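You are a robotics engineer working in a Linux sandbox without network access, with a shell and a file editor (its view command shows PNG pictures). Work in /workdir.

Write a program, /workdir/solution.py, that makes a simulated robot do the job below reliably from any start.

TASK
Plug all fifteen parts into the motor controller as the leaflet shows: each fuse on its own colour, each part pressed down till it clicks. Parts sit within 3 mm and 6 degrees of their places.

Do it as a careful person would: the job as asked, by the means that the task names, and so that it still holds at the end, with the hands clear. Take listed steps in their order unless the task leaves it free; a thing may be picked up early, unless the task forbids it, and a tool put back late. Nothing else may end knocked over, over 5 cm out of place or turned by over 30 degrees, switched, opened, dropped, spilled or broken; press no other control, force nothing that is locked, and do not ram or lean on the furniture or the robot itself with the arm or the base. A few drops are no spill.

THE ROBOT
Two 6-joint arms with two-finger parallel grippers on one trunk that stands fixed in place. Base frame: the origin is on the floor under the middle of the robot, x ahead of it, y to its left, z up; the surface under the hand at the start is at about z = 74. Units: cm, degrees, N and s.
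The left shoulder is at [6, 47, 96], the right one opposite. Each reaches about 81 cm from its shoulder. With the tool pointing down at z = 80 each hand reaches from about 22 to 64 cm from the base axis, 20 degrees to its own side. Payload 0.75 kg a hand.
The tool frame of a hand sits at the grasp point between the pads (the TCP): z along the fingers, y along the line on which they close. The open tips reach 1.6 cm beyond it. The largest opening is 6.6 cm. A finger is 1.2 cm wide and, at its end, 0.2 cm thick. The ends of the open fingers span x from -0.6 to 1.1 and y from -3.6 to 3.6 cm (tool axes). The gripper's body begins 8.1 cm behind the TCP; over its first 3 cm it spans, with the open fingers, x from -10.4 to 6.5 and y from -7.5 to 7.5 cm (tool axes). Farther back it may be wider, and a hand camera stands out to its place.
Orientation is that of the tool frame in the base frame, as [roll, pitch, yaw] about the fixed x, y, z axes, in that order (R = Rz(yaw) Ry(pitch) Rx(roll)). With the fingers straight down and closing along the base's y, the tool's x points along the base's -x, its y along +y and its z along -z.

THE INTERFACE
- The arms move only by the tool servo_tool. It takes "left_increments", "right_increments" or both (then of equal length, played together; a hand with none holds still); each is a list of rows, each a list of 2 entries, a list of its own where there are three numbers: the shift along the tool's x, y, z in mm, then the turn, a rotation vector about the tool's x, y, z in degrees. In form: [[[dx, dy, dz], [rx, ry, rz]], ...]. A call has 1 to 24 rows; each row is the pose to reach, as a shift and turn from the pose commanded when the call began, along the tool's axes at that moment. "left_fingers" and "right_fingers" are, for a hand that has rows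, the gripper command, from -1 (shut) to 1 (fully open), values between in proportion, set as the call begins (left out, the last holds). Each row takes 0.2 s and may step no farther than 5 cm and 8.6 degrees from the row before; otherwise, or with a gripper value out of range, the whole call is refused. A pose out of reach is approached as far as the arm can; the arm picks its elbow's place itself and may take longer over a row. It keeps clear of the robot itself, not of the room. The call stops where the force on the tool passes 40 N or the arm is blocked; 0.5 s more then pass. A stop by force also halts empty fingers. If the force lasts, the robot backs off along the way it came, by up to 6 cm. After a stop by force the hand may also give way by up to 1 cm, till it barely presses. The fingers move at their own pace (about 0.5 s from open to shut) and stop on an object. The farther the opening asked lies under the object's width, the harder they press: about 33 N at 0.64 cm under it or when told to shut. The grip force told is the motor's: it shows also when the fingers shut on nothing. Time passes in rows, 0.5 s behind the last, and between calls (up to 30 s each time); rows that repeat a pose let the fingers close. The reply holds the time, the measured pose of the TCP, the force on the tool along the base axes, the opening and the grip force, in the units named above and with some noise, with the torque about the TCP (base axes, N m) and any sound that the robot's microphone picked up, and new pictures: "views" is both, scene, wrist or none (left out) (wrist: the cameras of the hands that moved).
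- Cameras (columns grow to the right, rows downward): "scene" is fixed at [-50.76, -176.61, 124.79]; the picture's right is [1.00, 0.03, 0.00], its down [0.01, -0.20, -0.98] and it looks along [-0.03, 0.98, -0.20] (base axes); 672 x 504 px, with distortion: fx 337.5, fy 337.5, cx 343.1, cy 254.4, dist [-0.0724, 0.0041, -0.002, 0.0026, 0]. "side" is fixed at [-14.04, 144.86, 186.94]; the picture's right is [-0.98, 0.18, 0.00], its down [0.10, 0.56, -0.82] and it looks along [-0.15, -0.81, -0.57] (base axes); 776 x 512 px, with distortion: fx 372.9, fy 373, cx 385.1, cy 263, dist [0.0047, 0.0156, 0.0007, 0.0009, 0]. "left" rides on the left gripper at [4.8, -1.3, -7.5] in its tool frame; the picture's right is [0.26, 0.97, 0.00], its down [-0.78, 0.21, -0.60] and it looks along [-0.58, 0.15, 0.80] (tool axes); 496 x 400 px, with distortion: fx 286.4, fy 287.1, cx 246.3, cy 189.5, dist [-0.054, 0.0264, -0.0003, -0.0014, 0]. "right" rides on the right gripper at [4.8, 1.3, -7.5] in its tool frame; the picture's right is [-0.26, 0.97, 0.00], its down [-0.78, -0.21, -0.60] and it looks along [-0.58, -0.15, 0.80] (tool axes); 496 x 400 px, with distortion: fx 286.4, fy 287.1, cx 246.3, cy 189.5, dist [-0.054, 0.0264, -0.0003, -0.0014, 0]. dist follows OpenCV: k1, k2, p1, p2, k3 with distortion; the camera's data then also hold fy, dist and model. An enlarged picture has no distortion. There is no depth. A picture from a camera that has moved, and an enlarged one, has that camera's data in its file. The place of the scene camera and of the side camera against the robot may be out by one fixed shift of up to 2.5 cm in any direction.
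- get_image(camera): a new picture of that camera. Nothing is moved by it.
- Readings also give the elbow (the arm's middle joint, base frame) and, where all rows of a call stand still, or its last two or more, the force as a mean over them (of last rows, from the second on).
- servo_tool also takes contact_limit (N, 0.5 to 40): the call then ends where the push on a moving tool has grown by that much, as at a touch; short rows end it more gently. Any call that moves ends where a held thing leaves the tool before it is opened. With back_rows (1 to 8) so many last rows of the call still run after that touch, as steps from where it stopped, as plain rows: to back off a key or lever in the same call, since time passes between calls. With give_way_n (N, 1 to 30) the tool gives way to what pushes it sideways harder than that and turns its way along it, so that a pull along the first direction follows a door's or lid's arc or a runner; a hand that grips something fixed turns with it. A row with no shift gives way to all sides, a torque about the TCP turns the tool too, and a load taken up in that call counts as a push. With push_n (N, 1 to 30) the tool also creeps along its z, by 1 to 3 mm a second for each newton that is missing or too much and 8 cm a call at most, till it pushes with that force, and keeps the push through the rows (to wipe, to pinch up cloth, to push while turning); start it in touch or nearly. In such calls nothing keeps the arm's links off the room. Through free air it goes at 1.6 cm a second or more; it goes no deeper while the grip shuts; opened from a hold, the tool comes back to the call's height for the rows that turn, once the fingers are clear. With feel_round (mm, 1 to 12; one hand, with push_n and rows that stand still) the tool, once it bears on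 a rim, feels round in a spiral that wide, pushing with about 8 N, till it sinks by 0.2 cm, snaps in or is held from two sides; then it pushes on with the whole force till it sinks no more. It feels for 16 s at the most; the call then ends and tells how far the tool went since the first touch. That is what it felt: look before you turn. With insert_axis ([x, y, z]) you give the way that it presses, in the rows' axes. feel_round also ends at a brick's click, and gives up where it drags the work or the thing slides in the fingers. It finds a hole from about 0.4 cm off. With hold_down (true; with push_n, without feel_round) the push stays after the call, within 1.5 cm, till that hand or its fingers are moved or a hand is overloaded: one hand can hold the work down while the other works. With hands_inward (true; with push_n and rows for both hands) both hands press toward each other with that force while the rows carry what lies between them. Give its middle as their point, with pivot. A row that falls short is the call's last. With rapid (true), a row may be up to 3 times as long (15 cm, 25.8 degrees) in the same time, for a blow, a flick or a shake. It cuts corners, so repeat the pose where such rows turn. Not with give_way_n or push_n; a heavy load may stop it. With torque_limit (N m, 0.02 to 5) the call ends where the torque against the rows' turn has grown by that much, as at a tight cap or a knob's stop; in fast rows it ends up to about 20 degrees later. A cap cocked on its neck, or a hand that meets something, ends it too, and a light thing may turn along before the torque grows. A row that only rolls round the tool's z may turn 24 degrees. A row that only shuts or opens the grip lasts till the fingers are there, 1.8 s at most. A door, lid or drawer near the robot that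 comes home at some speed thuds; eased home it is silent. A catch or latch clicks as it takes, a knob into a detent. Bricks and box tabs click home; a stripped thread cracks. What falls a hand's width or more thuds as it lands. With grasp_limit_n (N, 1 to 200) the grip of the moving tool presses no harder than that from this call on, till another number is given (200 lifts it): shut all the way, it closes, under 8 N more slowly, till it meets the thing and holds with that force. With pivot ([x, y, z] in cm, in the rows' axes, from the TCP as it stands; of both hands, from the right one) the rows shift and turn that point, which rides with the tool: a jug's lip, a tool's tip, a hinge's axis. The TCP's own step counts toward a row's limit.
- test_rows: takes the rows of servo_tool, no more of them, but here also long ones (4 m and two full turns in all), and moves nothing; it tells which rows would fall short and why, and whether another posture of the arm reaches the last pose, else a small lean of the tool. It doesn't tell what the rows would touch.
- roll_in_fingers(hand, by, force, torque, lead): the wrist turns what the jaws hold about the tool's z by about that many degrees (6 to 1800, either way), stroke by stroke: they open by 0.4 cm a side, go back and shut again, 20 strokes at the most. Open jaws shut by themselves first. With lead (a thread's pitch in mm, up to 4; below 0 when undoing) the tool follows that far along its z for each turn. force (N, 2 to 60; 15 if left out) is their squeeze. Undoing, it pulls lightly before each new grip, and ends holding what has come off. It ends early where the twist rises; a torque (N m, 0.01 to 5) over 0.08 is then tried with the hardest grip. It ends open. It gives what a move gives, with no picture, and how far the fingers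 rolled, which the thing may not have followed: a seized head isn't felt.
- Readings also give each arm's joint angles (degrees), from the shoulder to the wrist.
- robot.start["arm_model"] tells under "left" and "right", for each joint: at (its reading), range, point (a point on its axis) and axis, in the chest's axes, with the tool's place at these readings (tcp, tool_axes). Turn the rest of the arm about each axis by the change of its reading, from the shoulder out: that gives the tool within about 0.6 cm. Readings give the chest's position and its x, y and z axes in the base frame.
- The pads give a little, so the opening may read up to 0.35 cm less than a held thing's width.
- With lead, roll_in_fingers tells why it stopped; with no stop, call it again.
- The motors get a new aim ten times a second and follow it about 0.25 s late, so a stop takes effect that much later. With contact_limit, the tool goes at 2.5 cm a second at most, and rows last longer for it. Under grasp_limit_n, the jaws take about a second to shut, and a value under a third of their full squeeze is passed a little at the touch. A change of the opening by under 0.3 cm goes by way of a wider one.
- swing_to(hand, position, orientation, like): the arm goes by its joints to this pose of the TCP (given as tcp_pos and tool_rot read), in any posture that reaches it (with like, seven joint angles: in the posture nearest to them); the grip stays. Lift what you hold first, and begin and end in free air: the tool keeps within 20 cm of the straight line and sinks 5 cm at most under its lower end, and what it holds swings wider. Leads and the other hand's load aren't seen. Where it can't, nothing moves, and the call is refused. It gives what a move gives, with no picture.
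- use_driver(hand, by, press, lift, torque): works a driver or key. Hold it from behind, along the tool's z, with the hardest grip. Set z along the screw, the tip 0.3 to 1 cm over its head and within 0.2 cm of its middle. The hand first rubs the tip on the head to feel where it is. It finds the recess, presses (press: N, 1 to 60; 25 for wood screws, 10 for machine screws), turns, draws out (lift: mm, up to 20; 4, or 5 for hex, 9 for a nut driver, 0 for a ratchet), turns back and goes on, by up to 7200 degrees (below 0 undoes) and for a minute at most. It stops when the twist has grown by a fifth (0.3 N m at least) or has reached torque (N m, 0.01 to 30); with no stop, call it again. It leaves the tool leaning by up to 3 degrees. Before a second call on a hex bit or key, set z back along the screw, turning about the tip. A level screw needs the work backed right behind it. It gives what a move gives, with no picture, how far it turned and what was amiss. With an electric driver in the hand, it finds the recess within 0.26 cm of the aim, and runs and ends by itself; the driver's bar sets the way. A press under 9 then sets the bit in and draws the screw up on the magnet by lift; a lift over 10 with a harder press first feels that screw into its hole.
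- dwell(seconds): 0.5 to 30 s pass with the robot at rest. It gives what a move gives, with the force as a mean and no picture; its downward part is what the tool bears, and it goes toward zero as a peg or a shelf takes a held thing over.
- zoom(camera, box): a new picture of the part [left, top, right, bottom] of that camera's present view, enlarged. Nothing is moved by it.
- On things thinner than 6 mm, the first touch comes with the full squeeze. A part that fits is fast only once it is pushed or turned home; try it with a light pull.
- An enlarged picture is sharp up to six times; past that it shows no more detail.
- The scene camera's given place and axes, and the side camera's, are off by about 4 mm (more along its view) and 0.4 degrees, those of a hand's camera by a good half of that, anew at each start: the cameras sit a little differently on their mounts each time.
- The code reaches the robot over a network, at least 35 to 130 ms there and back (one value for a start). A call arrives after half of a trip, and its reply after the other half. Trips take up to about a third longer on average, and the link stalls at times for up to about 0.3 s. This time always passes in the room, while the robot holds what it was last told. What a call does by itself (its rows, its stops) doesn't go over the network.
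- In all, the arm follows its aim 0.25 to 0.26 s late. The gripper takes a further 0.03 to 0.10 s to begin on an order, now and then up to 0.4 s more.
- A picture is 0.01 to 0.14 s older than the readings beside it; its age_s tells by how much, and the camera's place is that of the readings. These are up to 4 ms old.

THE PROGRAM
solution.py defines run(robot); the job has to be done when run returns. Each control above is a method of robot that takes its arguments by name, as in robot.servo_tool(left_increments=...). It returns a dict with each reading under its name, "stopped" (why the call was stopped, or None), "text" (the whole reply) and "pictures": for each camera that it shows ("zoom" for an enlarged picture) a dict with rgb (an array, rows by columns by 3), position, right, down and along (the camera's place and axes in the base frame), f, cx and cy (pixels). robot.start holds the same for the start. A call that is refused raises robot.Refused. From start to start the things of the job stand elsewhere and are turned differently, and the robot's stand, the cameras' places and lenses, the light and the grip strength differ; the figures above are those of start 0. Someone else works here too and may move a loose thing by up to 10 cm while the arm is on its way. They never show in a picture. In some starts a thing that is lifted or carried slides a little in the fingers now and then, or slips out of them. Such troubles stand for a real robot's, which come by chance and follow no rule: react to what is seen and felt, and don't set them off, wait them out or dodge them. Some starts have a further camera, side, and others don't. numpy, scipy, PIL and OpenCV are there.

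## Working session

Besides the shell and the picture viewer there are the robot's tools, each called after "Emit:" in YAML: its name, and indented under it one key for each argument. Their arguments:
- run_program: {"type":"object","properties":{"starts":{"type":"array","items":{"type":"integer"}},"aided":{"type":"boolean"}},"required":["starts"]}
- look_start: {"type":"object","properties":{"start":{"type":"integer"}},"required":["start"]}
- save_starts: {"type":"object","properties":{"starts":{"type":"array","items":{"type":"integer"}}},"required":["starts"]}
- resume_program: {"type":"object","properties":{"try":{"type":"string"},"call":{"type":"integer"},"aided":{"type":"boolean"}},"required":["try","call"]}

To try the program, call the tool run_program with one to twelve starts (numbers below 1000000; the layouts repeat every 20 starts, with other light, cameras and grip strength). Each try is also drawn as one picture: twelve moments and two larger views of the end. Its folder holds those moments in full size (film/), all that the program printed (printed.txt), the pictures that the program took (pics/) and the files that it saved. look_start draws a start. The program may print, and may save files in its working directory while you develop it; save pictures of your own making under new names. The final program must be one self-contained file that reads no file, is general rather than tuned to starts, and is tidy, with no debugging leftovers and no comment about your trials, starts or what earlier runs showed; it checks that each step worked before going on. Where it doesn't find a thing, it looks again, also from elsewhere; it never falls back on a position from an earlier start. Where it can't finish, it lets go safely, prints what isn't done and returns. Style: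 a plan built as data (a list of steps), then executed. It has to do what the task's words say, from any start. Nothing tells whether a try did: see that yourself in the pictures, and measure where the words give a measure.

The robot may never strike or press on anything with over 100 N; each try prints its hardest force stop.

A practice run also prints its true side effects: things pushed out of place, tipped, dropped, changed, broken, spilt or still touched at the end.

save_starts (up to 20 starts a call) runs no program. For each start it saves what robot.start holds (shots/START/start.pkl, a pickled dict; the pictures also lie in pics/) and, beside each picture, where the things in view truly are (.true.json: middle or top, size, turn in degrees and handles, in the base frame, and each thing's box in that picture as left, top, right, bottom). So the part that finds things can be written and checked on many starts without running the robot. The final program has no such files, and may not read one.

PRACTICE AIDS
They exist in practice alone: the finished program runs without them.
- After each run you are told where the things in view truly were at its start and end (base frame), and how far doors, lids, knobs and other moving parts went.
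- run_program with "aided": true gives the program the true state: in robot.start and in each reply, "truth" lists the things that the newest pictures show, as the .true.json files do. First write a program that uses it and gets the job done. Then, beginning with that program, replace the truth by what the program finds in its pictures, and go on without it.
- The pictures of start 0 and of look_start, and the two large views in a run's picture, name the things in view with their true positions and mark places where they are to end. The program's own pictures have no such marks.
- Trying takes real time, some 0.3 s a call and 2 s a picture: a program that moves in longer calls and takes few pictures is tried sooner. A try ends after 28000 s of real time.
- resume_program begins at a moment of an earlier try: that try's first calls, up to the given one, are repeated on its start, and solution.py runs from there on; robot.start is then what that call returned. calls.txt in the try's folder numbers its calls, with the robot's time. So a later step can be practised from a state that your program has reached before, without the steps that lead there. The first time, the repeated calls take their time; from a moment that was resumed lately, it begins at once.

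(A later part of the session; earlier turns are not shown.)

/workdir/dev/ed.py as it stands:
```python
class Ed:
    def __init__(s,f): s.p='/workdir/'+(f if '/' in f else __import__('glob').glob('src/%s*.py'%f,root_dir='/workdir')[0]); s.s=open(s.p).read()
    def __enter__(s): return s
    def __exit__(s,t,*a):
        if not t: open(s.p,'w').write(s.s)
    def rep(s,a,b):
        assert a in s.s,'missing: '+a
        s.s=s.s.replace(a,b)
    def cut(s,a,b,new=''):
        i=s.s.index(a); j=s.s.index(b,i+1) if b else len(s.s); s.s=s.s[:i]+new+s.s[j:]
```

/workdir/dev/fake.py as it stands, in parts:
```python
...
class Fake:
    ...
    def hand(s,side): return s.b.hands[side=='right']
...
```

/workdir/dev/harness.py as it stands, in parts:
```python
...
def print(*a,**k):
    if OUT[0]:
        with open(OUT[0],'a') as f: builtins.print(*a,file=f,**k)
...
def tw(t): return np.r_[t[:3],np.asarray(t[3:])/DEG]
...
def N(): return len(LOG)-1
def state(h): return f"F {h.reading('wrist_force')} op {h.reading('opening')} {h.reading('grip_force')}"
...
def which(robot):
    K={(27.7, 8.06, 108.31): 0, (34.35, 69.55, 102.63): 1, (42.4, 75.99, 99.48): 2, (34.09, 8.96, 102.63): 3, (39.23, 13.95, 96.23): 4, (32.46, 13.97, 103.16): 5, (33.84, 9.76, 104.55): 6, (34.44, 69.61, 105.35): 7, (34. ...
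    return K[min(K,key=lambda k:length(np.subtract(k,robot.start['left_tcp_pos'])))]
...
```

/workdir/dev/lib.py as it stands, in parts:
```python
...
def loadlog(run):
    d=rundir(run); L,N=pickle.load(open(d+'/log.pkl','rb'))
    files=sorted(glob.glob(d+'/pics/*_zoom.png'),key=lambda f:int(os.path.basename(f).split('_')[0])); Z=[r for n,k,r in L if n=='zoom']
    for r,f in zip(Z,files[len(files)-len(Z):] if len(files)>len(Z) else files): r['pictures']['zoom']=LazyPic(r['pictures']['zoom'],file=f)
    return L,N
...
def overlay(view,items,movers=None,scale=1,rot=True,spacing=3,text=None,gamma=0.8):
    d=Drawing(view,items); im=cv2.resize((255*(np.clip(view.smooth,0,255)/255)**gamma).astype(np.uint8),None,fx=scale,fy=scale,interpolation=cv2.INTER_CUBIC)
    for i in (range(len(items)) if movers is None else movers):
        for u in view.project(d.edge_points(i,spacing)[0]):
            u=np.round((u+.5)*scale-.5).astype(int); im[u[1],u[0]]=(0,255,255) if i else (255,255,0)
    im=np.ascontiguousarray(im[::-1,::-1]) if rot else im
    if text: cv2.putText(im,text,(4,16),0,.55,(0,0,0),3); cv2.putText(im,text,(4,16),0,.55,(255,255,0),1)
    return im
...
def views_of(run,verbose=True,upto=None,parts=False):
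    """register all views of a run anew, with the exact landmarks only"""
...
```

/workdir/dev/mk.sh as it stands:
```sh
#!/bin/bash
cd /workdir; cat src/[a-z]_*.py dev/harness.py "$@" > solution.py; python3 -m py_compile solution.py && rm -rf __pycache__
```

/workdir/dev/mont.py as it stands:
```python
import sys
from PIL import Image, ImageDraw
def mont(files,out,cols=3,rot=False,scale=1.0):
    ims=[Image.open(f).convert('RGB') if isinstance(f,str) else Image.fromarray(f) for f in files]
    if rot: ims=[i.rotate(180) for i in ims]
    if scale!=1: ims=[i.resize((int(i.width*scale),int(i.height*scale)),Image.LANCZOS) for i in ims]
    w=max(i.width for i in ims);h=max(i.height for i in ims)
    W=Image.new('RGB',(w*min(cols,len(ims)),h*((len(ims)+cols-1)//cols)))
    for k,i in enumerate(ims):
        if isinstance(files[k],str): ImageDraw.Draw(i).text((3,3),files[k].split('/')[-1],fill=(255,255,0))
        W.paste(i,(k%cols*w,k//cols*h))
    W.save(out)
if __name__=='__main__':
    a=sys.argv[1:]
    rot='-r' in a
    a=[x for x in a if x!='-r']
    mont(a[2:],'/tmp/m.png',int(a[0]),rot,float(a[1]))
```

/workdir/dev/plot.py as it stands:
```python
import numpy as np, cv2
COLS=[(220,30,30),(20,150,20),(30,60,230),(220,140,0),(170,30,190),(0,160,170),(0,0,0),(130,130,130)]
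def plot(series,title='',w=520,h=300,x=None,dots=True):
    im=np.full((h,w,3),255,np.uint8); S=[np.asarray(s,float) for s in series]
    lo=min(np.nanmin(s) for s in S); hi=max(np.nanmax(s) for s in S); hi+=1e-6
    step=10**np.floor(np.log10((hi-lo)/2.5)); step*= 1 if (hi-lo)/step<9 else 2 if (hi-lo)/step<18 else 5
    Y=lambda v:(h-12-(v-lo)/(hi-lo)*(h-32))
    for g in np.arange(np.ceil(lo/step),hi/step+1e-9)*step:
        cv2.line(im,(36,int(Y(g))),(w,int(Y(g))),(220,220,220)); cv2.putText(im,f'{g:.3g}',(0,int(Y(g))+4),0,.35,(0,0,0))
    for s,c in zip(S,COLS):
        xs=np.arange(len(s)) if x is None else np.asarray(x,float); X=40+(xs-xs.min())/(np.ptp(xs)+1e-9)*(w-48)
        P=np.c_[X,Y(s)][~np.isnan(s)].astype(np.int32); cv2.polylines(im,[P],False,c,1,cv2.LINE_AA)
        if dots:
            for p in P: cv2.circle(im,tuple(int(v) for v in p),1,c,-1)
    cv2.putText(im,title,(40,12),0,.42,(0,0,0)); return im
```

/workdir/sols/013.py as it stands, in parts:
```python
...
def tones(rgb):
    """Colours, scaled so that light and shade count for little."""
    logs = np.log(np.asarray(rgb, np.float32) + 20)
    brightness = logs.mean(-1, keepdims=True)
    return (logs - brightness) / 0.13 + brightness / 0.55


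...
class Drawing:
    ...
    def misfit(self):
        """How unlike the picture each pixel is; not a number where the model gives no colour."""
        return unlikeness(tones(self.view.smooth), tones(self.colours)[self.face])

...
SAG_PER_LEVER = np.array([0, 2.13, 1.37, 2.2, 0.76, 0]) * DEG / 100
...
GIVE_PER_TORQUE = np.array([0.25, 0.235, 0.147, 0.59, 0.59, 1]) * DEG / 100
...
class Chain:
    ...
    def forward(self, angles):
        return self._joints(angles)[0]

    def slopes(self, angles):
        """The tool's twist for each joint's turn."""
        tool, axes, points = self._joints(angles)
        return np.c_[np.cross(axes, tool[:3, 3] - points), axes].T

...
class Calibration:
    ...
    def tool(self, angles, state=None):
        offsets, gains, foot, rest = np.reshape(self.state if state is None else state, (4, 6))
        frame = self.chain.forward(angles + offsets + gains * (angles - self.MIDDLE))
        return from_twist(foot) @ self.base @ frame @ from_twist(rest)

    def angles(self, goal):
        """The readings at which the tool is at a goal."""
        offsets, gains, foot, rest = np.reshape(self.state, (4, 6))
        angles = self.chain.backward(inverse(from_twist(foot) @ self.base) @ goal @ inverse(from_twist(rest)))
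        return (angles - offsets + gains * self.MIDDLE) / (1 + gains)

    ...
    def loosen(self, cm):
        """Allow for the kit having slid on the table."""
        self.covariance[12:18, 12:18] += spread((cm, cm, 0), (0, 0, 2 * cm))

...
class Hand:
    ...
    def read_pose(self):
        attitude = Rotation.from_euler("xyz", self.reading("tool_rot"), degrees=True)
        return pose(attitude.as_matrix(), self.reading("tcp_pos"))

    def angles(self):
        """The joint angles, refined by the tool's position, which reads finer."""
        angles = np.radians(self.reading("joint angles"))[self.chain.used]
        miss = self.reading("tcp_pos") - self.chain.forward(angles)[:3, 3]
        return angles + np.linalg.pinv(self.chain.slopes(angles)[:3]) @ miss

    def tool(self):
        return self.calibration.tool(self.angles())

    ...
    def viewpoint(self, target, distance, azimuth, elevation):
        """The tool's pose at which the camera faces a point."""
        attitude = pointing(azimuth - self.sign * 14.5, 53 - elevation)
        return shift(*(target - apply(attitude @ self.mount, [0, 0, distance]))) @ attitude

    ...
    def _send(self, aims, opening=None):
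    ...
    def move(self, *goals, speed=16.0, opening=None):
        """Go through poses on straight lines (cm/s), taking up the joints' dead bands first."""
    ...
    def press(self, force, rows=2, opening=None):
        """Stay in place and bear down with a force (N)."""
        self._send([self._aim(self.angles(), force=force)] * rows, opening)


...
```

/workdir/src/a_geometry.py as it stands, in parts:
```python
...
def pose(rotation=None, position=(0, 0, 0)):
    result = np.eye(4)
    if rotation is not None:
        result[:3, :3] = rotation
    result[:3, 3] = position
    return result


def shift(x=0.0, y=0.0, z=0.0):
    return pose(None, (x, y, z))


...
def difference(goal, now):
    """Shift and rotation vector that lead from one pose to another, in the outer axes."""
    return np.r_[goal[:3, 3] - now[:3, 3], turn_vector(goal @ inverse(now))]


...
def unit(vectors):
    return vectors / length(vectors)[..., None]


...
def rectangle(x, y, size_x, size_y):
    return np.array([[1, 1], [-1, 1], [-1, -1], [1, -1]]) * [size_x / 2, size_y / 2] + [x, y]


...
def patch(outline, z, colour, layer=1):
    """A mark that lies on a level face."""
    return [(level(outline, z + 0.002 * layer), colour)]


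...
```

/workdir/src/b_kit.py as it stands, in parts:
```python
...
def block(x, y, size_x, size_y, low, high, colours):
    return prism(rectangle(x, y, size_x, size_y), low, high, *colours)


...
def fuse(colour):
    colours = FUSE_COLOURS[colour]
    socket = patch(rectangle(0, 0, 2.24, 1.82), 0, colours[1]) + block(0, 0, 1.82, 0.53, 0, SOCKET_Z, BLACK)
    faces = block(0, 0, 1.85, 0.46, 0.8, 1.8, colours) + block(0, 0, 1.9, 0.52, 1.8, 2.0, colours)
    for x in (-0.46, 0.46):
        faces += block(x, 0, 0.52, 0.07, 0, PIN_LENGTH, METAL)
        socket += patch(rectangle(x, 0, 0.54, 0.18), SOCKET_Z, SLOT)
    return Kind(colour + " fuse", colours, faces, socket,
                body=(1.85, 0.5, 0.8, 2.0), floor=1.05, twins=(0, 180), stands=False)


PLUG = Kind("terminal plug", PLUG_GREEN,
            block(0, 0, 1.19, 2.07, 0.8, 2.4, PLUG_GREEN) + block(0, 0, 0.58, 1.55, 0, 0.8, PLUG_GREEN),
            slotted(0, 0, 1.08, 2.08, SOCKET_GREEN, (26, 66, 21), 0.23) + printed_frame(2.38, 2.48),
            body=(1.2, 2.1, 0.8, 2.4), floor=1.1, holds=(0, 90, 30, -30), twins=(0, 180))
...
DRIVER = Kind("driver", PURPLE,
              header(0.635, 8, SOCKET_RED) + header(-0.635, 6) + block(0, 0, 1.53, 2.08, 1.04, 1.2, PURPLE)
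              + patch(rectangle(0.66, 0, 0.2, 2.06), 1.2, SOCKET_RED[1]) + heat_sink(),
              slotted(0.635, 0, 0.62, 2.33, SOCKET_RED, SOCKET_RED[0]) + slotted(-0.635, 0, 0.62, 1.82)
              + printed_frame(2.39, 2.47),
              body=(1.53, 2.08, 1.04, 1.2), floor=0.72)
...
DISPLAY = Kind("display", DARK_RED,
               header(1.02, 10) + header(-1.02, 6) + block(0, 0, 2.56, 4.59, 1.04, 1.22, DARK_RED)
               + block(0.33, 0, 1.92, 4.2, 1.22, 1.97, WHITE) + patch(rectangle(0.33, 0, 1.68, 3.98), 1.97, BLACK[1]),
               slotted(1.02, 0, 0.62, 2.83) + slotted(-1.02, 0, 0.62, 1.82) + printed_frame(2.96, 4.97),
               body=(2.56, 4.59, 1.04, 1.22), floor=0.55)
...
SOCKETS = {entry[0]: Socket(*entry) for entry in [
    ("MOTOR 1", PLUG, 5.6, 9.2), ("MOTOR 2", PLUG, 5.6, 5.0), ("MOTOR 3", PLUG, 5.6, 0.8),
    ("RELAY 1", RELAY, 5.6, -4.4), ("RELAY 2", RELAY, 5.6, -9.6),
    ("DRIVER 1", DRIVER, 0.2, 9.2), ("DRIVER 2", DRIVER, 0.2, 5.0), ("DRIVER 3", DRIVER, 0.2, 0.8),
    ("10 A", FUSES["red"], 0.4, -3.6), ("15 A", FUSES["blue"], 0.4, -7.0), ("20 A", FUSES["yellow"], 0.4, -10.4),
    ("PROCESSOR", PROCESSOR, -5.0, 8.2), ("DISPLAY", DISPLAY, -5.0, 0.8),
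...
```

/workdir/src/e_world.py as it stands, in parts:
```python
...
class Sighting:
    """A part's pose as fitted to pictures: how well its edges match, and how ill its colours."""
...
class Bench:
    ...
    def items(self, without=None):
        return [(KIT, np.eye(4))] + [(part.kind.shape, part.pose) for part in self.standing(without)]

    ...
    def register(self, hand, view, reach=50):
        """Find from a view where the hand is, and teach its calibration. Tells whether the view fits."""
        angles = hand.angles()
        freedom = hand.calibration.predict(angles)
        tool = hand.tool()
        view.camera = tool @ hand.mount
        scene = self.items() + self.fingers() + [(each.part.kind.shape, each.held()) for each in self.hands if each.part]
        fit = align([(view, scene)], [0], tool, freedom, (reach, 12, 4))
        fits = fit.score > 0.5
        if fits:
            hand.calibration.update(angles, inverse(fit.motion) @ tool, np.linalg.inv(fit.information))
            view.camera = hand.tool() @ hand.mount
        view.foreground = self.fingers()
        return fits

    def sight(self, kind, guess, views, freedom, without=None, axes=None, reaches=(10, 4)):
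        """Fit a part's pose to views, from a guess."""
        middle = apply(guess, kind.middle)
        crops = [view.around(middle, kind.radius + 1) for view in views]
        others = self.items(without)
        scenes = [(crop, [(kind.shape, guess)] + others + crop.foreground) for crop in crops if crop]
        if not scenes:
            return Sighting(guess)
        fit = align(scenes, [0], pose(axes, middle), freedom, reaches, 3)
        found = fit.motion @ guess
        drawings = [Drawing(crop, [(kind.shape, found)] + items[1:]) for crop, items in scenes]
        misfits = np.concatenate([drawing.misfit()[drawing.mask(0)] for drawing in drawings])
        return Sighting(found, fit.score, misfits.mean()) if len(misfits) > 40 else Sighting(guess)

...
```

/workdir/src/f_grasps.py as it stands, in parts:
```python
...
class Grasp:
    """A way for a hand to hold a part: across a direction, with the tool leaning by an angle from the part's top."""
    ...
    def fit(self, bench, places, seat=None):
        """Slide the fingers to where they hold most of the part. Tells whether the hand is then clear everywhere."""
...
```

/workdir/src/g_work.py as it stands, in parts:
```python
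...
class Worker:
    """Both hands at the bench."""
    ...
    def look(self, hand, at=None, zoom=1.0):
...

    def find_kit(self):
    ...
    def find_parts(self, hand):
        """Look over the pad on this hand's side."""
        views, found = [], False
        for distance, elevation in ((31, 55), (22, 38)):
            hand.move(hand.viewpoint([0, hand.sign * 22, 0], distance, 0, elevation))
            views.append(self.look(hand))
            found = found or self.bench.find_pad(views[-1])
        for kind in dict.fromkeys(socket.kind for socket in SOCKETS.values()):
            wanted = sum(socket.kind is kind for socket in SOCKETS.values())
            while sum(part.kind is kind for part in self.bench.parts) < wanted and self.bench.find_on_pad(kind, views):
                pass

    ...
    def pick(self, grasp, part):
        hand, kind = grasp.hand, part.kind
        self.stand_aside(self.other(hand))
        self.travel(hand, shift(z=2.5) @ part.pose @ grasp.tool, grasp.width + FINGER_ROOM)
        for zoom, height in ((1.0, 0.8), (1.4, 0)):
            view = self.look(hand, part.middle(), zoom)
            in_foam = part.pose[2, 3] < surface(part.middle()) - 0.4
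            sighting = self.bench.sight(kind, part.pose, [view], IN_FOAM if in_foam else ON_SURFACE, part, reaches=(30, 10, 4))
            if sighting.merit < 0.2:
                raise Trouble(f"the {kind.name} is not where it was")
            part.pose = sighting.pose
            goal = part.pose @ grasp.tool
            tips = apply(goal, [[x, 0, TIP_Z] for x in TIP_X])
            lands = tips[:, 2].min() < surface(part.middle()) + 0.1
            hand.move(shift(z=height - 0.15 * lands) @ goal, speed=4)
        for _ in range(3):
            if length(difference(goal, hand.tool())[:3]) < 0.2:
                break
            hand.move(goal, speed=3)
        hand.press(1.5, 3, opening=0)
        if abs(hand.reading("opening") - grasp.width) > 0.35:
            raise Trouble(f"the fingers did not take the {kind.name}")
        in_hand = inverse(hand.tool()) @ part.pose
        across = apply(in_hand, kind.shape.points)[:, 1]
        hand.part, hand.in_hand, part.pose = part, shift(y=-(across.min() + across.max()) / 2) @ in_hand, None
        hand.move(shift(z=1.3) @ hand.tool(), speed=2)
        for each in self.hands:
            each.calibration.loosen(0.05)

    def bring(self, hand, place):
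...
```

View /tmp/m.png

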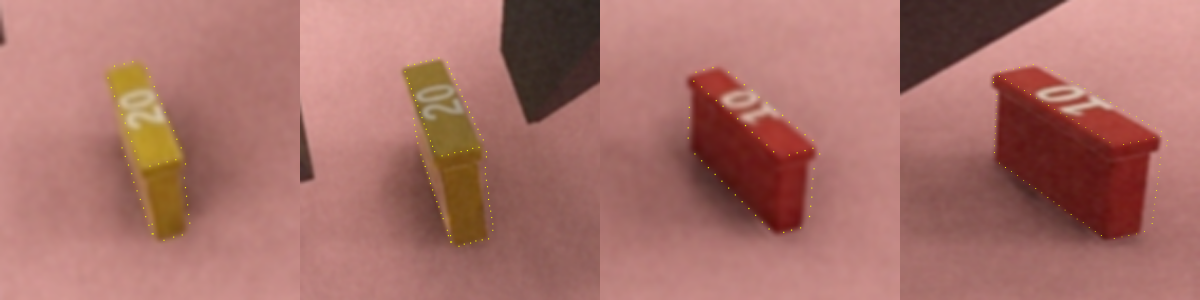

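```bash
cd /workdir && python3 - <<'E'
exec(open('/workdir/dev/ed.py').read())
with Ed('b') as e:
    e.rep("    faces = block(0, 0, 1.85, 0.46, 0.8, 1.8, colours) + block(0, 0, 1.9, 0.52, 1.8, 2.0, colours)\n","    faces = (block(0, 0, 1.8, 0.44, 0.8, 1.8, colours) + block(0, 0, 1.9, 0.52, 1.8, 2.0, colours)\n             + patch(rectangle(0, 0, 0.7, 0.36), 2.0, None))\n")
with Ed('c') as e:
    e.rep("tones(self.colours)[self.face])","tones(cv2.GaussianBlur(self.colours[self.face], (5, 5), 1.4)))")
with Ed('e') as e:
    e.rep("        return Sighting(found, fit.score, misfits.mean()) if len(misfits) > 40 else Sighting(guess)","        misfits = misfits[~np.isnan(misfits)]\n        return Sighting(found, fit.score, misfits.mean()) if len(misfits) > 40 else Sighting(guess)")
E
cat > /tmp/b.py <<'E'
exec(open('/workdir/dev/lib.py').read())
for run in ('009/1','009/2','009/3','009/4'):
    L,_=loadlog(run)
    for i,(n,k,r) in enumerate(L):
        for s in ('left','right'):
            if k.get(s+'_fingers')==-1:
                print(run,'op',r[s+'_opening'],' | '.join('%d %s %s %s'%(j,L[j][2][s+'_tcp_pos'],L[j][2][s+'_wrist_force'],'STOP' if L[j][2]['stopped'] else '') for j in range(i,i+3) if L[j][0]=='servo_tool'))
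E
python3 /tmp/b.py; ls runs/013_start3/film
```

```text
009/1 op 0.42 31 [55.73, -17.08, 78.23] [12.3, 10.6, -1.8]  | 33 [55.58, -17.2, 79.12] [9.3, 6.3, -9.2] 
009/1 op 1.87 72 [48.93, -17.13, 78.09] [2.9, 3.7, -0.5]  | 74 [49.16, -17.01, 79.64] [1.3, 0.9, -8.7] 
009/2 op 1.97 31 [55.67, 16.48, 78.11] [4.6, -1.8, 0.0]  | 33 [55.62, 16.47, 79.25] [12.2, -8.4, -6.7] 
009/2 op 2.02 71 [62.45, -17.56, 77.93] [-3.3, -1.7, -0.5]  | 73 [62.31, -17.59, 78.05] [24.1, 15.1, -15.6] 
009/3 op 4.47 27 [62.66, 25.34, 77.81] [7.0, -3.2, 5.1]  | 29 [62.39, 25.46, 78.04] [22.3, -9.2, -17.0] 
009/3 op 2.6 67 [48.67, 18.05, 78.89] [0.0, 0.5, -1.2]  | 69 [48.8, 17.88, 80.32] [6.3, -4.6, -8.0] 
009/4 op 4.77 27 [49.28, -25.1, 77.69] [-2.4, -1.4, 6.4]  | 29 [49.24, -25.17, 78.72] [4.4, 3.4, -9.3] 
009/4 op 0.4 57 [56.3, -24.05, 77.72] [-9.1, -6.7, 5.7]  | 59 [56.38, -23.92, 79.04] [6.9, 4.5, -8.9] 
00_0s.png
01_5s.png
02_10s.png
03_10s.png
04_16s.png
05_23s.png
06_30s.png
07_37s.png
08_45s.png
09_45s.png
10_50s.png
11_52s.png
```

```bash
cd /workdir && python3 - <<'E'
exec(open('/workdir/dev/ed.py').read())
with Ed('g') as e:
    e.cut("        views, found = [], False","            wanted =","""        views, middle = [], np.array([0, hand.sign * 22, 0])
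        for distance, elevation, zoom in ((31, 55, 2.0), (25, 40, 1.6)):
            hand.move(hand.viewpoint(middle, distance, 0, elevation))
            views.append(self.look(hand, middle, zoom))
        for kind in sorted({socket.kind for socket in SOCKETS.values()}, key=lambda kind: (-kind.radius, kind.name)):
""")
    e.rep("((1.0, 0.8), (1.4, 0))","((1.0, 0.8), (1.2, 0))")
    e.rep("""        hand.move(shift(z=1.3) @ hand.tool(), speed=2)
        for each in self.hands:
            each.calibration.loosen(0.05)
""","""        self.pull_out(hand)

    def pull_out(self, hand):
        hand.move(shift(z=1.3) @ hand.tool(), speed=2)
        for each in self.hands:
            each.calibration.loosen(0.05)
""")
with Ed('e') as e:
    e.rep("""        fits = fit.score > 0.5
        if fits:""","""        if fit.score > 0.5:""")
    e.rep("        return fits\n","        return fit.score > 0.5 or fit.points < 60\n")
E
cat > dev/e6.py <<'E'
def push(h,q,F,M=(0,0,0)):
    J=h.chain.slopes(q); a=q+J[2]*SAG_PER_LEVER+GIVE_PER_TORQUE*(J.T@np.r_[F,np.array(M)*100]); b=h.tool()
    h._send([h.chain.forward(a)]*2); print(N(),' PUSH',F,M,'went',tw(difference(h.tool(),b)),state(h))
def experiment(robot):
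    n=which(robot); w=Worker(robot); w.find_kit()
    print([(p.kind.name,p.pose[:2,3]) for p in w.bench.parts])
    def pull(h):
        z=h.tool()[2,3]; r=unit((h.read_pose()[:3,3]-h.chain.shoulder)*[1,1,0])
        for F in ([0,0,3],[0,0,5],[0,0,7],[0,0,9],[0,0,7]+3*r,[0,0,7]-3*r,[0,0,7]+8*r,[0,0,7]-8*r,[0,0,12]):
            push(h,h.angles(),np.array(F))
            if h.tool()[2,3]-z>.75: break
        else: print('STUCK'); h.press(0); return
        h.move(shift(z=1)@h.tool(),speed=3)
    w.pull_out=pull
    for p in [p for p in w.bench.parts if p.kind in (PLUG,DISPLAY)]+[p for p in w.bench.parts if p.kind in (DRIVER,)][:1]:
        h=w.hands[int(p.pose[1,3]<0)]; g=Grasp(h,p.kind,0,30 if n%2 else 42); g.fit(w.bench,[p.pose],np.eye(4)); print('==',p.kind.name)
        w.pick(g,p); h.part=None; h.press(0,opening=6); h.move(shift(z=4)@h.tool())
E
dev/mk.sh dev/e6.py
```

```text
(no output)
```

Emit:
run_program:
  starts: [5,6,7]

```text
start 5: the program ran to its end; ended at 114 s after 99 calls; force stops 0; side effects: none; picture: runs/014_start5/film.png
truly, at the start (base frame, cm): processor module middle [49.0, -24.3, 76.1], turned -90.0 degrees; display module middle [63.0, 24.5, 76.2], turned -90.0 degrees; driver module middle [56.0, 26.9, 76.4], turned -90.0 degrees; driver module middle [56.0, 21.6, 76.4], turned -90.0 degrees; driver module middle [56.0, 16.3, 76.4], turned -90.0 degrees; plug-in relay middle [49.0, 25.0, 77.3], turned -90.0 degrees; plug-in relay middle [49.0, 17.5, 77.3], turned -90.0 degrees; encoder knob middle [63.0, 17.0, 76.8], turned -90.0 degrees; small black lid middle [46.8, 35.4, 75.8], turned -90.0 degrees; red patch lead middle [44.8, -58.8, 74.3]; controller main board middle [55.0, -0.5, 76.7], turned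 -90.0 degrees; controller kit board middle [56.0, -0.5, 75.0], turned -90.0 degrees; red patch plug middle [54.9, -63.3, 74.6], turned -90.0 degrees; small black lid middle [58.5, 35.6, 75.8], turned -90.0 degrees; small black lid middle [47.5, 44.7, 75.8], turned -90.0 degrees; red patch plug middle [54.9, -54.3, 74.6], turned -90.0 degrees
truly, at the end (base frame, cm): processor module middle [49.0, -24.3, 76.1], turned -90.0 degrees; display module middle [63.0, 24.5, 76.2], turned -90.0 degrees; driver module middle [56.0, 26.9, 76.4], turned -90.0 degrees; driver module middle [56.0, 21.6, 76.4], turned -90.0 degrees; driver module middle [56.1, 16.3, 76.4], turned -90.0 degrees; terminal plug middle [63.5, -17.1, 77.2], turned -90.0 degrees; terminal plug middle [63.7, -22.3, 77.2], turned -90.0 degrees; terminal plug middle [62.9, -33.2, 74.5], turned 0.0 degrees; plug-in relay middle [49.0, 25.0, 77.3], turned -90.0 degrees; plug-in relay middle [49.0, 17.5, 77.3], turned -90.0 degrees; red fuse middle [56.0, -22.6, 76.2], turned -90.0 degrees; yellow fuse middle [56.0, -17.3, 76.2], turned -90.0 degrees; encoder knob middle [63.0, 17.0, 76.8], turned -90.0 degrees; encoder knob middle [49.0, -17.3, 76.8], turned -90.0 degrees; controller main board middle [55.0, -0.5, 76.7], turned -90.0 degrees; controller kit board middle [56.0, -0.5, 75.0], turned -90.0 degrees
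calls 100 real 232 cpu 6 clicks 0

start 6: the program ran to its end; ended at 107 s after 89 calls; force stops 0; side effects: none; picture: runs/014_start6/film.png
truly, at the start (base frame, cm): processor module middle [49.0, -24.3, 76.1], turned -90.0 degrees; display module middle [63.0, 24.5, 76.2], turned -90.0 degrees; driver module middle [56.0, 26.9, 76.4], turned -90.0 degrees; driver module middle [56.0, 21.6, 76.4], turned -90.0 degrees; driver module middle [56.0, 16.3, 76.4], turned -90.0 degrees; terminal plug middle [63.0, -17.3, 76.5], turned -90.0 degrees; terminal plug middle [63.0, -22.6, 76.5], turned -90.0 degrees; terminal plug middle [63.0, -27.9, 76.5], turned -90.0 degrees; plug-in relay middle [49.0, 25.0, 77.3], turned -90.0 degrees; plug-in relay middle [49.0, 17.5, 77.3], turned -90.0 degrees; encoder knob middle [63.0, 17.0, 76.8], turned -90.0 degrees; encoder knob middle [49.0, -17.3, 76.8], turned -90.0 degrees; red patch lead middle [44.8, -58.8, 74.3]; controller main board middle [55.0, -0.5, 76.7], turned -90.0 degrees; red patch plug middle [54.9, -63.3, 74.6], turned -90.0 degrees; controller kit board middle [56.0, -0.5, 75.0], turned -90.0 degrees
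truly, at the end (base frame, cm): processor module middle [49.0, -24.3, 76.1], turned -90.0 degrees; display module middle [63.0, 24.5, 76.2], turned -90.0 degrees; driver module middle [56.0, 26.9, 76.4], turned -90.0 degrees; driver module middle [56.0, 21.6, 76.4], turned -90.0 degrees; driver module middle [56.0, 16.3, 76.4], turned -90.0 degrees; terminal plug middle [63.0, -17.3, 76.5], turned -92.0 degrees; terminal plug middle [63.0, -22.6, 76.5], turned -90.0 degrees; terminal plug middle [63.1, -27.9, 76.5], turned -90.0 degrees; plug-in relay middle [49.0, 25.0, 77.3], turned -90.0 degrees; plug-in relay middle [49.0, 17.5, 77.3], turned -90.0 degrees; red fuse middle [56.0, -22.6, 76.2], turned -90.0 degrees; yellow fuse middle [56.0, -17.3, 76.2], turned -90.0 degrees; encoder knob middle [63.0, 17.0, 76.8], turned -90.0 degrees; encoder knob middle [49.0, -17.3, 76.8], turned -90.0 degrees; small black lid middle [58.5, 35.6, 75.8], turned -90.0 degrees; small black lid middle [59.0, 45.0, 75.8], turned -90.0 degrees
^^^^^^
  File "solution.py", line 1448, in experiment
    w.pick(g,p); h.part=None; h.press(0,opening=6); h.move(shift(z=4)@h.tool())
    ~~~~~~^^^^^
  File "solution.py", line 1277, in pick
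    raise Trouble(f"the {kind.name} is not where it was")
<run_path>.Trouble: the driver is not where it was

calls 90 real 215 cpu 6 clicks 0

start 7: the program ran to its end; ended at 117 s after 103 calls; force stops 0; side effects: none; picture: runs/014_start7/film.png
truly, at the start (base frame, cm): processor module middle [49.0, -24.3, 76.1], turned -90.0 degrees; display module middle [63.0, 24.5, 76.2], turned -90.0 degrees; driver module middle [56.0, 26.9, 76.4], turned -90.0 degrees; driver module middle [56.0, 21.6, 76.4], turned -90.0 degrees; driver module middle [56.0, 16.3, 76.4], turned -90.0 degrees; terminal plug middle [63.0, -17.3, 76.5], turned -90.0 degrees; terminal plug middle [63.0, -22.6, 76.5], turned -90.0 degrees; terminal plug middle [63.0, -27.9, 76.5], turned -90.0 degrees; plug-in relay middle [49.0, 25.0, 77.3], turned -90.0 degrees; plug-in relay middle [49.0, 17.5, 77.3], turned -90.0 degrees; red fuse middle [56.0, -22.6, 76.2], turned -90.0 degrees; blue fuse middle [56.0, -27.9, 76.2], turned -90.0 degrees; yellow fuse middle [56.0, -17.3, 76.2], turned -90.0 degrees; encoder knob middle [63.0, 17.0, 76.8], turned -90.0 degrees; encoder knob middle [49.0, -17.3, 76.8], turned -90.0 degrees; cup carrier middle [52.5, 59.5, 76.9], turned -90.0 degrees
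truly, at the end (base frame, cm): processor module middle [49.0, -24.3, 76.1], turned -90.0 degrees; display module middle [63.0, 24.5, 76.2], turned -90.0 degrees; driver module middle [56.1, 27.1, 76.7], turned -90.0 degrees; driver module middle [56.0, 21.6, 76.4], turned -90.0 degrees; driver module middle [56.0, 16.3, 76.4], turned -90.0 degrees; terminal plug middle [63.7, -17.0, 77.2], turned -90.0 degrees; terminal plug middle [63.6, -22.3, 77.2], turned -90.0 degrees; terminal plug middle [63.0, -27.9, 76.5], turned -91.0 degrees; plug-in relay middle [49.0, 25.0, 77.3], turned -90.0 degrees; plug-in relay middle [49.0, 17.5, 77.3], turned -90.0 degrees; red fuse middle [56.0, -22.6, 76.2], turned -90.0 degrees; blue fuse middle [56.0, -27.9, 76.2], turned -90.0 degrees; yellow fuse middle [56.0, -17.3, 76.2], turned -90.0 degrees; encoder knob middle [63.0, 17.0, 76.8], turned -90.0 degrees; encoder knob middle [49.0, -17.3, 76.8], turned -90.0 degrees; small black lid middle [58.5, 35.6, 75.8], turned -90.0 degrees
calls 104 real 244 cpu 6 clicks 0
```

```bash
cd /workdir && for n in 5 6 7; do grep -c . runs/014_start$n/out.txt; grep "^\[(" runs/014_start$n/out.txt | grep -o "array" | wc -l; grep "PUSH\|STUCK\|==\|Error\|Trouble\|FAIL" runs/014_start$n/out.txt | cut -c1-125; done
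```

```text
153
13
== terminal plug
37  PUSH [0 0 3] (0, 0, 0) went [ 0.03  0.03  0.07 -0.05 -0.01 -0.03] F [10.2, 5.3, -3.7] op 2.0 23.1
38  PUSH [0 0 5] (0, 0, 0) went [-0.01 -0.01  0.1  -0.21  0.14 -0.04] F [-3.2, -1.9, -6.1] op 2.0 23.3
39  PUSH [0 0 7] (0, 0, 0) went [0.01 0.03 0.02 0.09 0.08 0.29] F [2.3, 1.8, -6.8] op 2.0 23.2
40  PUSH [0 0 9] (0, 0, 0) went [ 0.02  0.06  0.08  0.02  0.04 -0.08] F [-3.8, -2.5, -8.5] op 2.0 22.9
41  PUSH [2.77 1.14 7.  ] (0, 0, 0) went [ 0.    0.01  0.05 -0.04  0.02 -0.03] F [-8.7, -4.4, -6.7] op 2.0 23.1
42  PUSH [-2.77 -1.14  7.  ] (0, 0, 0) went [ 0.   -0.05  0.13 -0.17  0.15 -0.18] F [-1.9, -1.5, -5.4] op 2.0 23.4
43  PUSH [7.4  3.04 7.  ] (0, 0, 0) went [ 0.02  0.03 -0.01 -0.07 -0.07  0.45] F [9.0, 5.0, -8.0] op 2.0 22.7
44  PUSH [-7.4  -3.04  7.  ] (0, 0, 0) went [-0.07 -0.08  0.02 -0.26  0.12 -0.19] F [7.5, 2.9, -4.7] op 2.0 23.3
45  PUSH [ 0  0 12] (0, 0, 0) went [ 0.53  0.28  1.08  0.39 -1.22  0.46] F [6.9, 3.8, -6.8] op 2.0 23.2
== terminal plug
55  PUSH [0 0 3] (0, 0, 0) went [ 0.05  0.08  0.3  -0.16  0.12  0.04] F [-4.4, -1.6, -2.6] op 2.0 23.0
56  PUSH [0 0 5] (0, 0, 0) went [ 0.05  0.08  0.22 -0.06  0.04  0.14] F [-0.5, 0.2, -4.2] op 2.0 23.3
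57  PUSH [0 0 7] (0, 0, 0) went [ 0.29  0.13  0.5   0.29 -0.5  -0.2 ] F [1.7, 0.6, -6.6] op 2.0 22.9
== terminal plug
67  PUSH [0 0 3] (0, 0, 0) went [ 0.04  0.05  0.07  0.07 -0.12  0.04] F [11.4, 4.7, -2.8] op 2.0 22.3
68  PUSH [0 0 5] (0, 0, 0) went [ 0.    0.01  0.05 -0.02  0.13 -0.01] F [-2.9, -2.0, -5.4] op 2.0 23.3
69  PUSH [0 0 7] (0, 0, 0) went [ 0.01 -0.    0.03 -0.03  0.02 -0.03] F [-0.6, 0.2, -7.3] op 2.0 23.0
70  PUSH [0 0 9] (0, 0, 0) went [-0.01  0.03  0.09 -0.31  0.1   0.19] F [-0.8, 0.2, -7.9] op 2.0 22.4
71  PUSH [2.86 0.92 7.  ] (0, 0, 0) went [ 0.01  0.01  0.03 -0.09 -0.01  0.29] F [-2.9, -1.3, -7.1] op 2.0 22.6
72  PUSH [-2.86 -0.92  7.  ] (0, 0, 0) went [ 0.01 -0.    0.1  -0.1   0.15  0.04] F [-4.1, -2.7, -5.7] op 2.0 23.1
73  PUSH [7.62 2.44 7.  ] (0, 0, 0) went [ 0.02  0.03  0.03 -0.09  0.04  0.18] F [-15.8, -4.7, -6.6] op 2.0 23.1
74  PUSH [-7.62 -2.44  7.  ] (0, 0, 0) went [-0.08 -0.09  0.09 -0.29  0.43 -0.2 ] F [-3.4, -0.9, -4.3] op 2.0 22.9
75  PUSH [ 0  0 12] (0, 0, 0) went [ 0.49  0.23  0.96  0.3  -1.01  0.4 ] F [2.2, 1.0, -6.9] op 2.0 22.9
== driver
88  PUSH [0 0 3] (0, 0, 0) went [ 0.02  0.01  0.04  0.01 -0.11  0.05] F [5.0, -4.7, -3.7] op 2.0 23.3
89  PUSH [0 0 5] (0, 0, 0) went [ 0.03 -0.02  0.09  0.06  0.11 -0.07] F [-1.7, 2.5, -5.0] op 2.0 23.1
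90  PUSH [0 0 7] (0, 0, 0) went [ 0.02 -0.    0.02 -0.12 -0.05 -0.02] F [5.8, -5.7, -6.7] op 2.0 22.7
91  PUSH [0 0 9] (0, 0, 0) went [-0.01  0.    0.02  0.06 -0.03  0.03] F [6.9, -7.3, -7.5] op 2.0 23.2
92  PUSH [ 2.54 -1.59  7.  ] (0, 0, 0) went [-0.   -0.   -0.01 -0.11 -0.02  0.05] F [2.3, -1.7, -7.0] op 2.0 22.5
93  PUSH [-2.54  1.59  7.  ] (0, 0, 0) went [-0.04  0.    0.    0.11  0.01  0.02] F [1.5, -0.1, -6.4] op 2.0 23.0
94  PUSH [ 6.78 -4.24  7.  ] (0, 0, 0) went [ 0.06 -0.    0.05 -0.12 -0.08  0.01] F [3.7, -5.3, -5.8] op 2.0 23.1
95  PUSH [-6.78  4.24  7.  ] (0, 0, 0) went [-0.02  0.03 -0.01  0.21  0.08 -0.23] F [10.6, -8.6, -5.9] op 2.0 22.8
96  PUSH [ 0  0 12] (0, 0, 0) went [-0.03 -0.03  0.11  0.01 -0.   -0.12] F [2.7, -3.5, -11.1] op 2.0 22.9
STUCK
158
13
== terminal plug
37  PUSH [0 0 3] (0, 0, 0) went [ 0.   -0.03  0.02 -0.2  -0.03 -0.06] F [-3.6, -2.1, -3.6] op 1.99 28.8
38  PUSH [0 0 5] (0, 0, 0) went [-0.01  0.01  0.02 -0.25  0.03  0.32] F [-1.0, -0.4, -5.4] op 1.99 29.2
39  PUSH [0 0 7] (0, 0, 0) went [-0.02  0.05  0.   -0.01  0.11  0.17] F [2.7, 2.7, -8.0] op 1.99 28.9
40  PUSH [0 0 9] (0, 0, 0) went [ 0.02  0.01  0.03  0.14 -0.03 -0.17] F [3.6, 2.4, -8.6] op 1.99 29.3
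41  PUSH [2.78 1.12 7.  ] (0, 0, 0) went [-0.01 -0.    0.01 -0.02  0.08  0.11] F [-0.7, 1.7, -7.6] op 1.99 28.5
42  PUSH [-2.78 -1.12  7.  ] (0, 0, 0) went [ 0.03 -0.03  0.09 -0.02  0.08 -0.19] F [-3.3, -2.7, -5.6] op 1.99 28.9
43  PUSH [7.42 3.   7.  ] (0, 0, 0) went [ 0.    0.03  0.01 -0.11  0.06  0.29] F [-4.1, -0.4, -8.5] op 1.99 28.4
44  PUSH [-7.42 -3.    7.  ] (0, 0, 0) went [-0.01 -0.03  0.03 -0.11 -0.   -0.1 ] F [10.9, 5.3, -6.5] op 1.99 29.3
45  PUSH [ 0  0 12] (0, 0, 0) went [ 0.01  0.01  0.12  0.07 -0.04 -0.1 ] F [1.9, 1.1, -11.3] op 1.99 29.5
STUCK
== terminal plug
55  PUSH [0 0 3] (0, 0, 0) went [ 0.04  0.    0.04 -0.   -0.12 -0.02] F [0.9, 0.6, -3.4] op 1.99 29.3
56  PUSH [0 0 5] (0, 0, 0) went [ 0.04  0.06  0.09 -0.06  0.11  0.1 ] F [-1.2, -1.5, -4.4] op 1.99 29.2
57  PUSH [0 0 7] (0, 0, 0) went [ 0.01  0.01  0.04 -0.35 -0.12  0.25] F [1.2, 1.2, -5.8] op 1.99 28.7
58  PUSH [0 0 9] (0, 0, 0) went [-0.01  0.03  0.02 -0.21  0.12  0.24] F [-0.2, -0.7, -6.6] op 1.99 29.1
59  PUSH [2.86 0.89 7.  ] (0, 0, 0) went [ 0.01  0.01  0.03 -0.22 -0.06  0.22] F [1.4, 1.1, -5.8] op 1.99 28.9
60  PUSH [-2.86 -0.89  7.  ] (0, 0, 0) went [-0.01 -0.01  0.02  0.    0.1   0.1 ] F [-0.2, -0.7, -7.3] op 1.99 29.0
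61  PUSH [7.64 2.38 7.  ] (0, 0, 0) went [ 0.03  0.03  0.04 -0.06  0.06  0.3 ] F [-2.0, 1.1, -7.3] op 1.99 28.5
62  PUSH [-7.64 -2.38  7.  ] (0, 0, 0) went [-0.01 -0.02  0.05 -0.01  0.04 -0.04] F [6.3, 3.5, -6.4] op 1.99 28.9
63  PUSH [ 0  0 12] (0, 0, 0) went [-0.    0.01  0.08  0.14  0.14 -0.14] F [1.6, 1.2, -13.5] op 1.99 28.7
STUCK
== terminal plug
73  PUSH [0 0 3] (0, 0, 0) went [0.   0.05 0.02 0.15 0.11 0.01] F [2.5, 2.2, -5.8] op 1.99 28.9
74  PUSH [0 0 5] (0, 0, 0) went [ 0.    0.01  0.04 -0.09  0.03  0.04] F [8.4, 6.6, -5.7] op 1.99 29.2
75  PUSH [0 0 7] (0, 0, 0) went [ 0.03  0.    0.03  0.09  0.15 -0.06] F [0.8, 1.4, -7.1] op 1.99 28.5
76  PUSH [0 0 9] (0, 0, 0) went [-0.    0.03  0.13 -0.21  0.12  0.05] F [6.1, 5.1, -8.2] op 1.99 29.0
77  PUSH [2.69 1.34 7.  ] (0, 0, 0) went [-0.    0.    0.01 -0.08 -0.04  0.06] F [1.7, 2.0, -8.0] op 1.99 28.8
78  PUSH [-2.69 -1.34  7.  ] (0, 0, 0) went [ 0.   -0.02  0.04  0.02  0.   -0.13] F [3.0, 2.0, -7.8] op 1.99 29.0
79  PUSH [7.16 3.56 7.  ] (0, 0, 0) went [ 0.01  0.03  0.   -0.07  0.15  0.35] F [-2.7, -0.3, -8.5] op 1.99 29.4
80  PUSH [-7.16 -3.56  7.  ] (0, 0, 0) went [-0.02 -0.11  0.04 -0.3   0.06 -0.17] F [2.6, 2.0, -6.1] op 1.99 28.9
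81  PUSH [ 0  0 12] (0, 0, 0) went [ 0.04  0.08  0.11 -0.26 -0.09  0.14] F [-1.6, 0.7, -12.4] op 1.99 28.6
STUCK
== driver
    raise Trouble(f"the {kind.name} is not where it was")
<run_path>.Trouble: the driver is not where it was
162
13
== terminal plug
37  PUSH [0 0 3] (0, 0, 0) went [-0.01  0.01  0.01 -0.19 -0.06  0.01] F [-7.3, -4.8, -3.0] op 1.98 31.1
38  PUSH [0 0 5] (0, 0, 0) went [ 0.04  0.09  0.17 -0.04  0.01 -0.01] F [7.2, 5.1, -2.6] op 1.98 31.8
39  PUSH [0 0 7] (0, 0, 0) went [-0.    0.02  0.05 -0.06  0.06  0.09] F [6.2, 4.7, -5.2] op 1.98 31.0
40  PUSH [0 0 9] (0, 0, 0) went [ 0.02  0.    0.03 -0.    0.06  0.11] F [-5.1, -2.5, -9.0] op 1.98 31.1
41  PUSH [2.74 1.22 7.  ] (0, 0, 0) went [-0.03  0.03  0.07 -0.13  0.15  0.06] F [-10.1, -5.9, -7.3] op 1.98 30.7
42  PUSH [-2.74 -1.22  7.  ] (0, 0, 0) went [-0.   -0.01  0.03  0.08  0.03 -0.07] F [1.4, -0.4, -7.0] op 1.98 31.8
43  PUSH [7.31 3.25 7.  ] (0, 0, 0) went [ 0.01  0.02  0.02 -0.03 -0.03  0.1 ] F [-8.0, -3.7, -8.2] op 1.98 30.6
44  PUSH [-7.31 -3.25  7.  ] (0, 0, 0) went [-0.06 -0.11  0.02 -0.22  0.31 -0.16] F [5.4, 2.4, -5.1] op 1.98 30.9
45  PUSH [ 0  0 12] (0, 0, 0) went [ 0.48  0.25  1.26  0.31 -1.31  0.48] F [1.5, 0.8, -7.6] op 1.98 31.0
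== terminal plug
55  PUSH [0 0 3] (0, 0, 0) went [ 0.01 -0.01  0.04  0.03 -0.   -0.12] F [1.7, 1.9, -1.9] op 1.98 31.3
56  PUSH [0 0 5] (0, 0, 0) went [ 0.06  0.03  0.13 -0.04 -0.13  0.01] F [-0.5, 0.4, -4.3] op 1.98 30.8
57  PUSH [0 0 7] (0, 0, 0) went [ 0.    0.01  0.03 -0.2  -0.17  0.22] F [8.3, 7.0, -6.5] op 1.98 30.6
58  PUSH [0 0 9] (0, 0, 0) went [-0.02  0.02  0.06 -0.03  0.02  0.22] F [16.6, 12.3, -8.3] op 1.98 31.0
59  PUSH [2.64 1.43 7.  ] (0, 0, 0) went [ 0.   -0.    0.01  0.09 -0.04 -0.06] F [13.0, 10.1, -8.4] op 1.98 30.8
60  PUSH [-2.64 -1.43  7.  ] (0, 0, 0) went [ 0.01 -0.02  0.06 -0.06  0.03 -0.07] F [-2.1, -2.2, -6.2] op 1.98 30.7
61  PUSH [7.04 3.81 7.  ] (0, 0, 0) went [ 0.01  0.02  0.03 -0.   -0.03  0.01] F [-9.4, -5.5, -8.2] op 1.98 31.1
62  PUSH [-7.04 -3.81  7.  ] (0, 0, 0) went [-0.03 -0.07  0.17 -0.33  0.27 -0.16] F [-2.7, -2.4, -4.5] op 1.98 30.9
63  PUSH [ 0  0 12] (0, 0, 0) went [ 0.53  0.27  1.11  0.39 -1.31  0.4 ] F [4.0, 3.0, -7.3] op 1.98 30.9
== terminal plug
73  PUSH [0 0 3] (0, 0, 0) went [ 0.06 -0.04  0.06 -0.06 -0.09  0.01] F [6.9, 3.2, -2.6] op 1.98 31.4
74  PUSH [0 0 5] (0, 0, 0) went [-0.    0.03  0.04 -0.14 -0.1  -0.06] F [4.8, 1.9, -4.4] op 1.98 31.1
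75  PUSH [0 0 7] (0, 0, 0) went [ 0.02  0.04  0.09 -0.03  0.16  0.1 ] F [0.5, 0.8, -5.1] op 1.98 31.1
76  PUSH [0 0 9] (0, 0, 0) went [0.   0.01 0.01 0.2  0.13 0.11] F [-1.4, -0.3, -8.0] op 1.98 30.8
77  PUSH [2.83 1.01 7.  ] (0, 0, 0) went [ 0.01  0.    0.04 -0.    0.04 -0.01] F [-8.2, -3.3, -7.0] op 1.98 31.0
78  PUSH [-2.83 -1.01  7.  ] (0, 0, 0) went [-0.02  0.01  0.02 -0.11  0.   -0.04] F [3.3, 1.9, -5.7] op 1.98 30.7
79  PUSH [7.54 2.68 7.  ] (0, 0, 0) went [ 0.02  0.01  0.01 -0.   -0.01  0.11] F [-7.8, -3.1, -7.1] op 1.98 30.8
80  PUSH [-7.54 -2.68  7.  ] (0, 0, 0) went [-0.07 -0.03  0.   -0.02  0.24  0.  ] F [8.6, 3.8, -8.6] op 1.98 31.4
81  PUSH [ 0  0 12] (0, 0, 0) went [ 0.07  0.02  0.25 -0.02 -0.26  0.04] F [7.1, 3.8, -11.3] op 1.98 30.9
STUCK
== driver
92  PUSH [0 0 3] (0, 0, 0) went [ 0.03  0.01  0.06 -0.04  0.03  0.23] F [3.5, -3.2, -3.3] op 1.98 31.0
93  PUSH [0 0 5] (0, 0, 0) went [-0.   -0.   -0.   -0.01  0.16 -0.2 ] F [-3.2, 1.9, -5.1] op 1.98 31.0
94  PUSH [0 0 7] (0, 0, 0) went [ 0.01 -0.    0.04  0.05 -0.01  0.02] F [2.2, -2.6, -5.5] op 1.98 30.7
95  PUSH [0 0 9] (0, 0, 0) went [ 0.01  0.01  0.02 -0.09  0.14 -0.21] F [1.2, -1.6, -8.3] op 1.98 30.7
96  PUSH [ 2.78 -1.12  7.  ] (0, 0, 0) went [ 0.01 -0.01  0.02 -0.06  0.02 -0.02] F [-6.6, 2.3, -6.1] op 1.98 30.7
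97  PUSH [-2.78  1.12  7.  ] (0, 0, 0) went [-0.    0.01  0.01 -0.13  0.1   0.17] F [-0.2, 0.7, -6.6] op 1.98 30.7
98  PUSH [ 7.42 -2.99  7.  ] (0, 0, 0) went [ 0.05  0.01  0.06 -0.17 -0.1   0.29] F [-3.7, 1.3, -7.5] op 1.98 30.8
99  PUSH [-7.42  2.99  7.  ] (0, 0, 0) went [-0.09  0.01 -0.03  0.28  0.17 -0.05] F [5.2, -2.5, -7.2] op 1.98 30.6
100  PUSH [ 0  0 12] (0, 0, 0) went [ 0.08 -0.04  0.36 -0.2  -0.31  0.1 ] F [4.3, -2.4, -10.3] op 1.98 30.9
STUCK
```

```bash
cd /workdir && grep "sight \(disp\|proc\)" runs/014_start5/out.txt | cut -c1-100; grep "sight driver" runs/014_start6/out.txt | tail -3| cut -c1-150; cat > /tmp/a.py <<'E'
exec(open('/workdir/dev/lib.py').read())
V,b=views_of('014/6',False,None,True); V={i:v for i,s,v,sc in V}; print(list(V))
mont([overlay(V[i],b.items()+V[i].foreground,text='%d'%(i),scale=1) for i in (14,16,27,29,list(V)[-2],list(V)[-1])],'/tmp/m.png',3)
E
python3 /tmp/a.py
```

```text
16   sight display 0.22 8.0 283 at [ 6.72 25.02 -1.16 -0.04 -0.03 -0.13] by [ 0.07  0.    0.01 -0.04
16   sight display 0.23 7.8 304 at [ 6.1  25.11 -1.19  0.19  0.58 -0.44] by [-0.21  0.12 -0.02  0.19
29   sight display 0.04 8.7 365 at [  0.78 -22.48  -1.16  -0.01  -0.11   0.  ] by [ 0.06 -0.36  0.01
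29   sight display 0.03 8.5 409 at [ -0.   -22.43  -1.17  -0.02   0.01   0.05] by [-0.58 -0.28 -0.  
29   sight processor 0.28 6.0 496 at [ -6.   -22.68  -1.18   0.23  -0.03  -0.67] by [ 0.31 -0.14 -0.
29   sight processor 0.08 7.5 434 at [  1.12 -27.84  -1.17   0.04   0.04  -0.01] by [ 0.1  -0.29  0.
29   sight processor 0.08 6.4 534 at [ -6.23 -25.62  -1.16   0.06   0.     0.09] by [ 0.55 -0.19  0.
29   sight processor 0.33 5.6 511 at [ -6.   -22.81  -1.19   0.18  -0.08  -0.46] by [ 0.48 -0.26 -0.
29   sight processor 0.05 7.5 535 at [ -7.55 -25.49  -1.15   0.23  -0.14  -0.26] by [-0.6  -0.04  0.
29   sight processor 0.09 7.4 413 at [  1.15 -27.84  -1.17   0.03   0.     0.01] by [ 0.14 -0.23  0.
16   sight driver 0.60 1.7 255 at [ 0.99 22.12 -1.17 -0.11 -0.32  0.07] by [ 0.73 -0.   -0.   -0.11 -0.32  0.07]
87   sight driver 0.79 1.3 281 at [ 0.9  27.45 -1.15 -0.32 -0.5   0.2 ] by [-0.1   0.03  0.02 -0.22 -0.31  0.12]
89   sight driver 0.56 11.2 155 at [ 0.99 27.5  -1.19 -0.42 -0.59 -1.23] by [ 0.09  0.04 -0.04 -0.1  -0.09 -1.43]
[6, 8, 10, 12, 14, 16, 19, 21, 23, 25, 27, 29, 32, 34, 50, 52, 68, 70, 87, 89]
```

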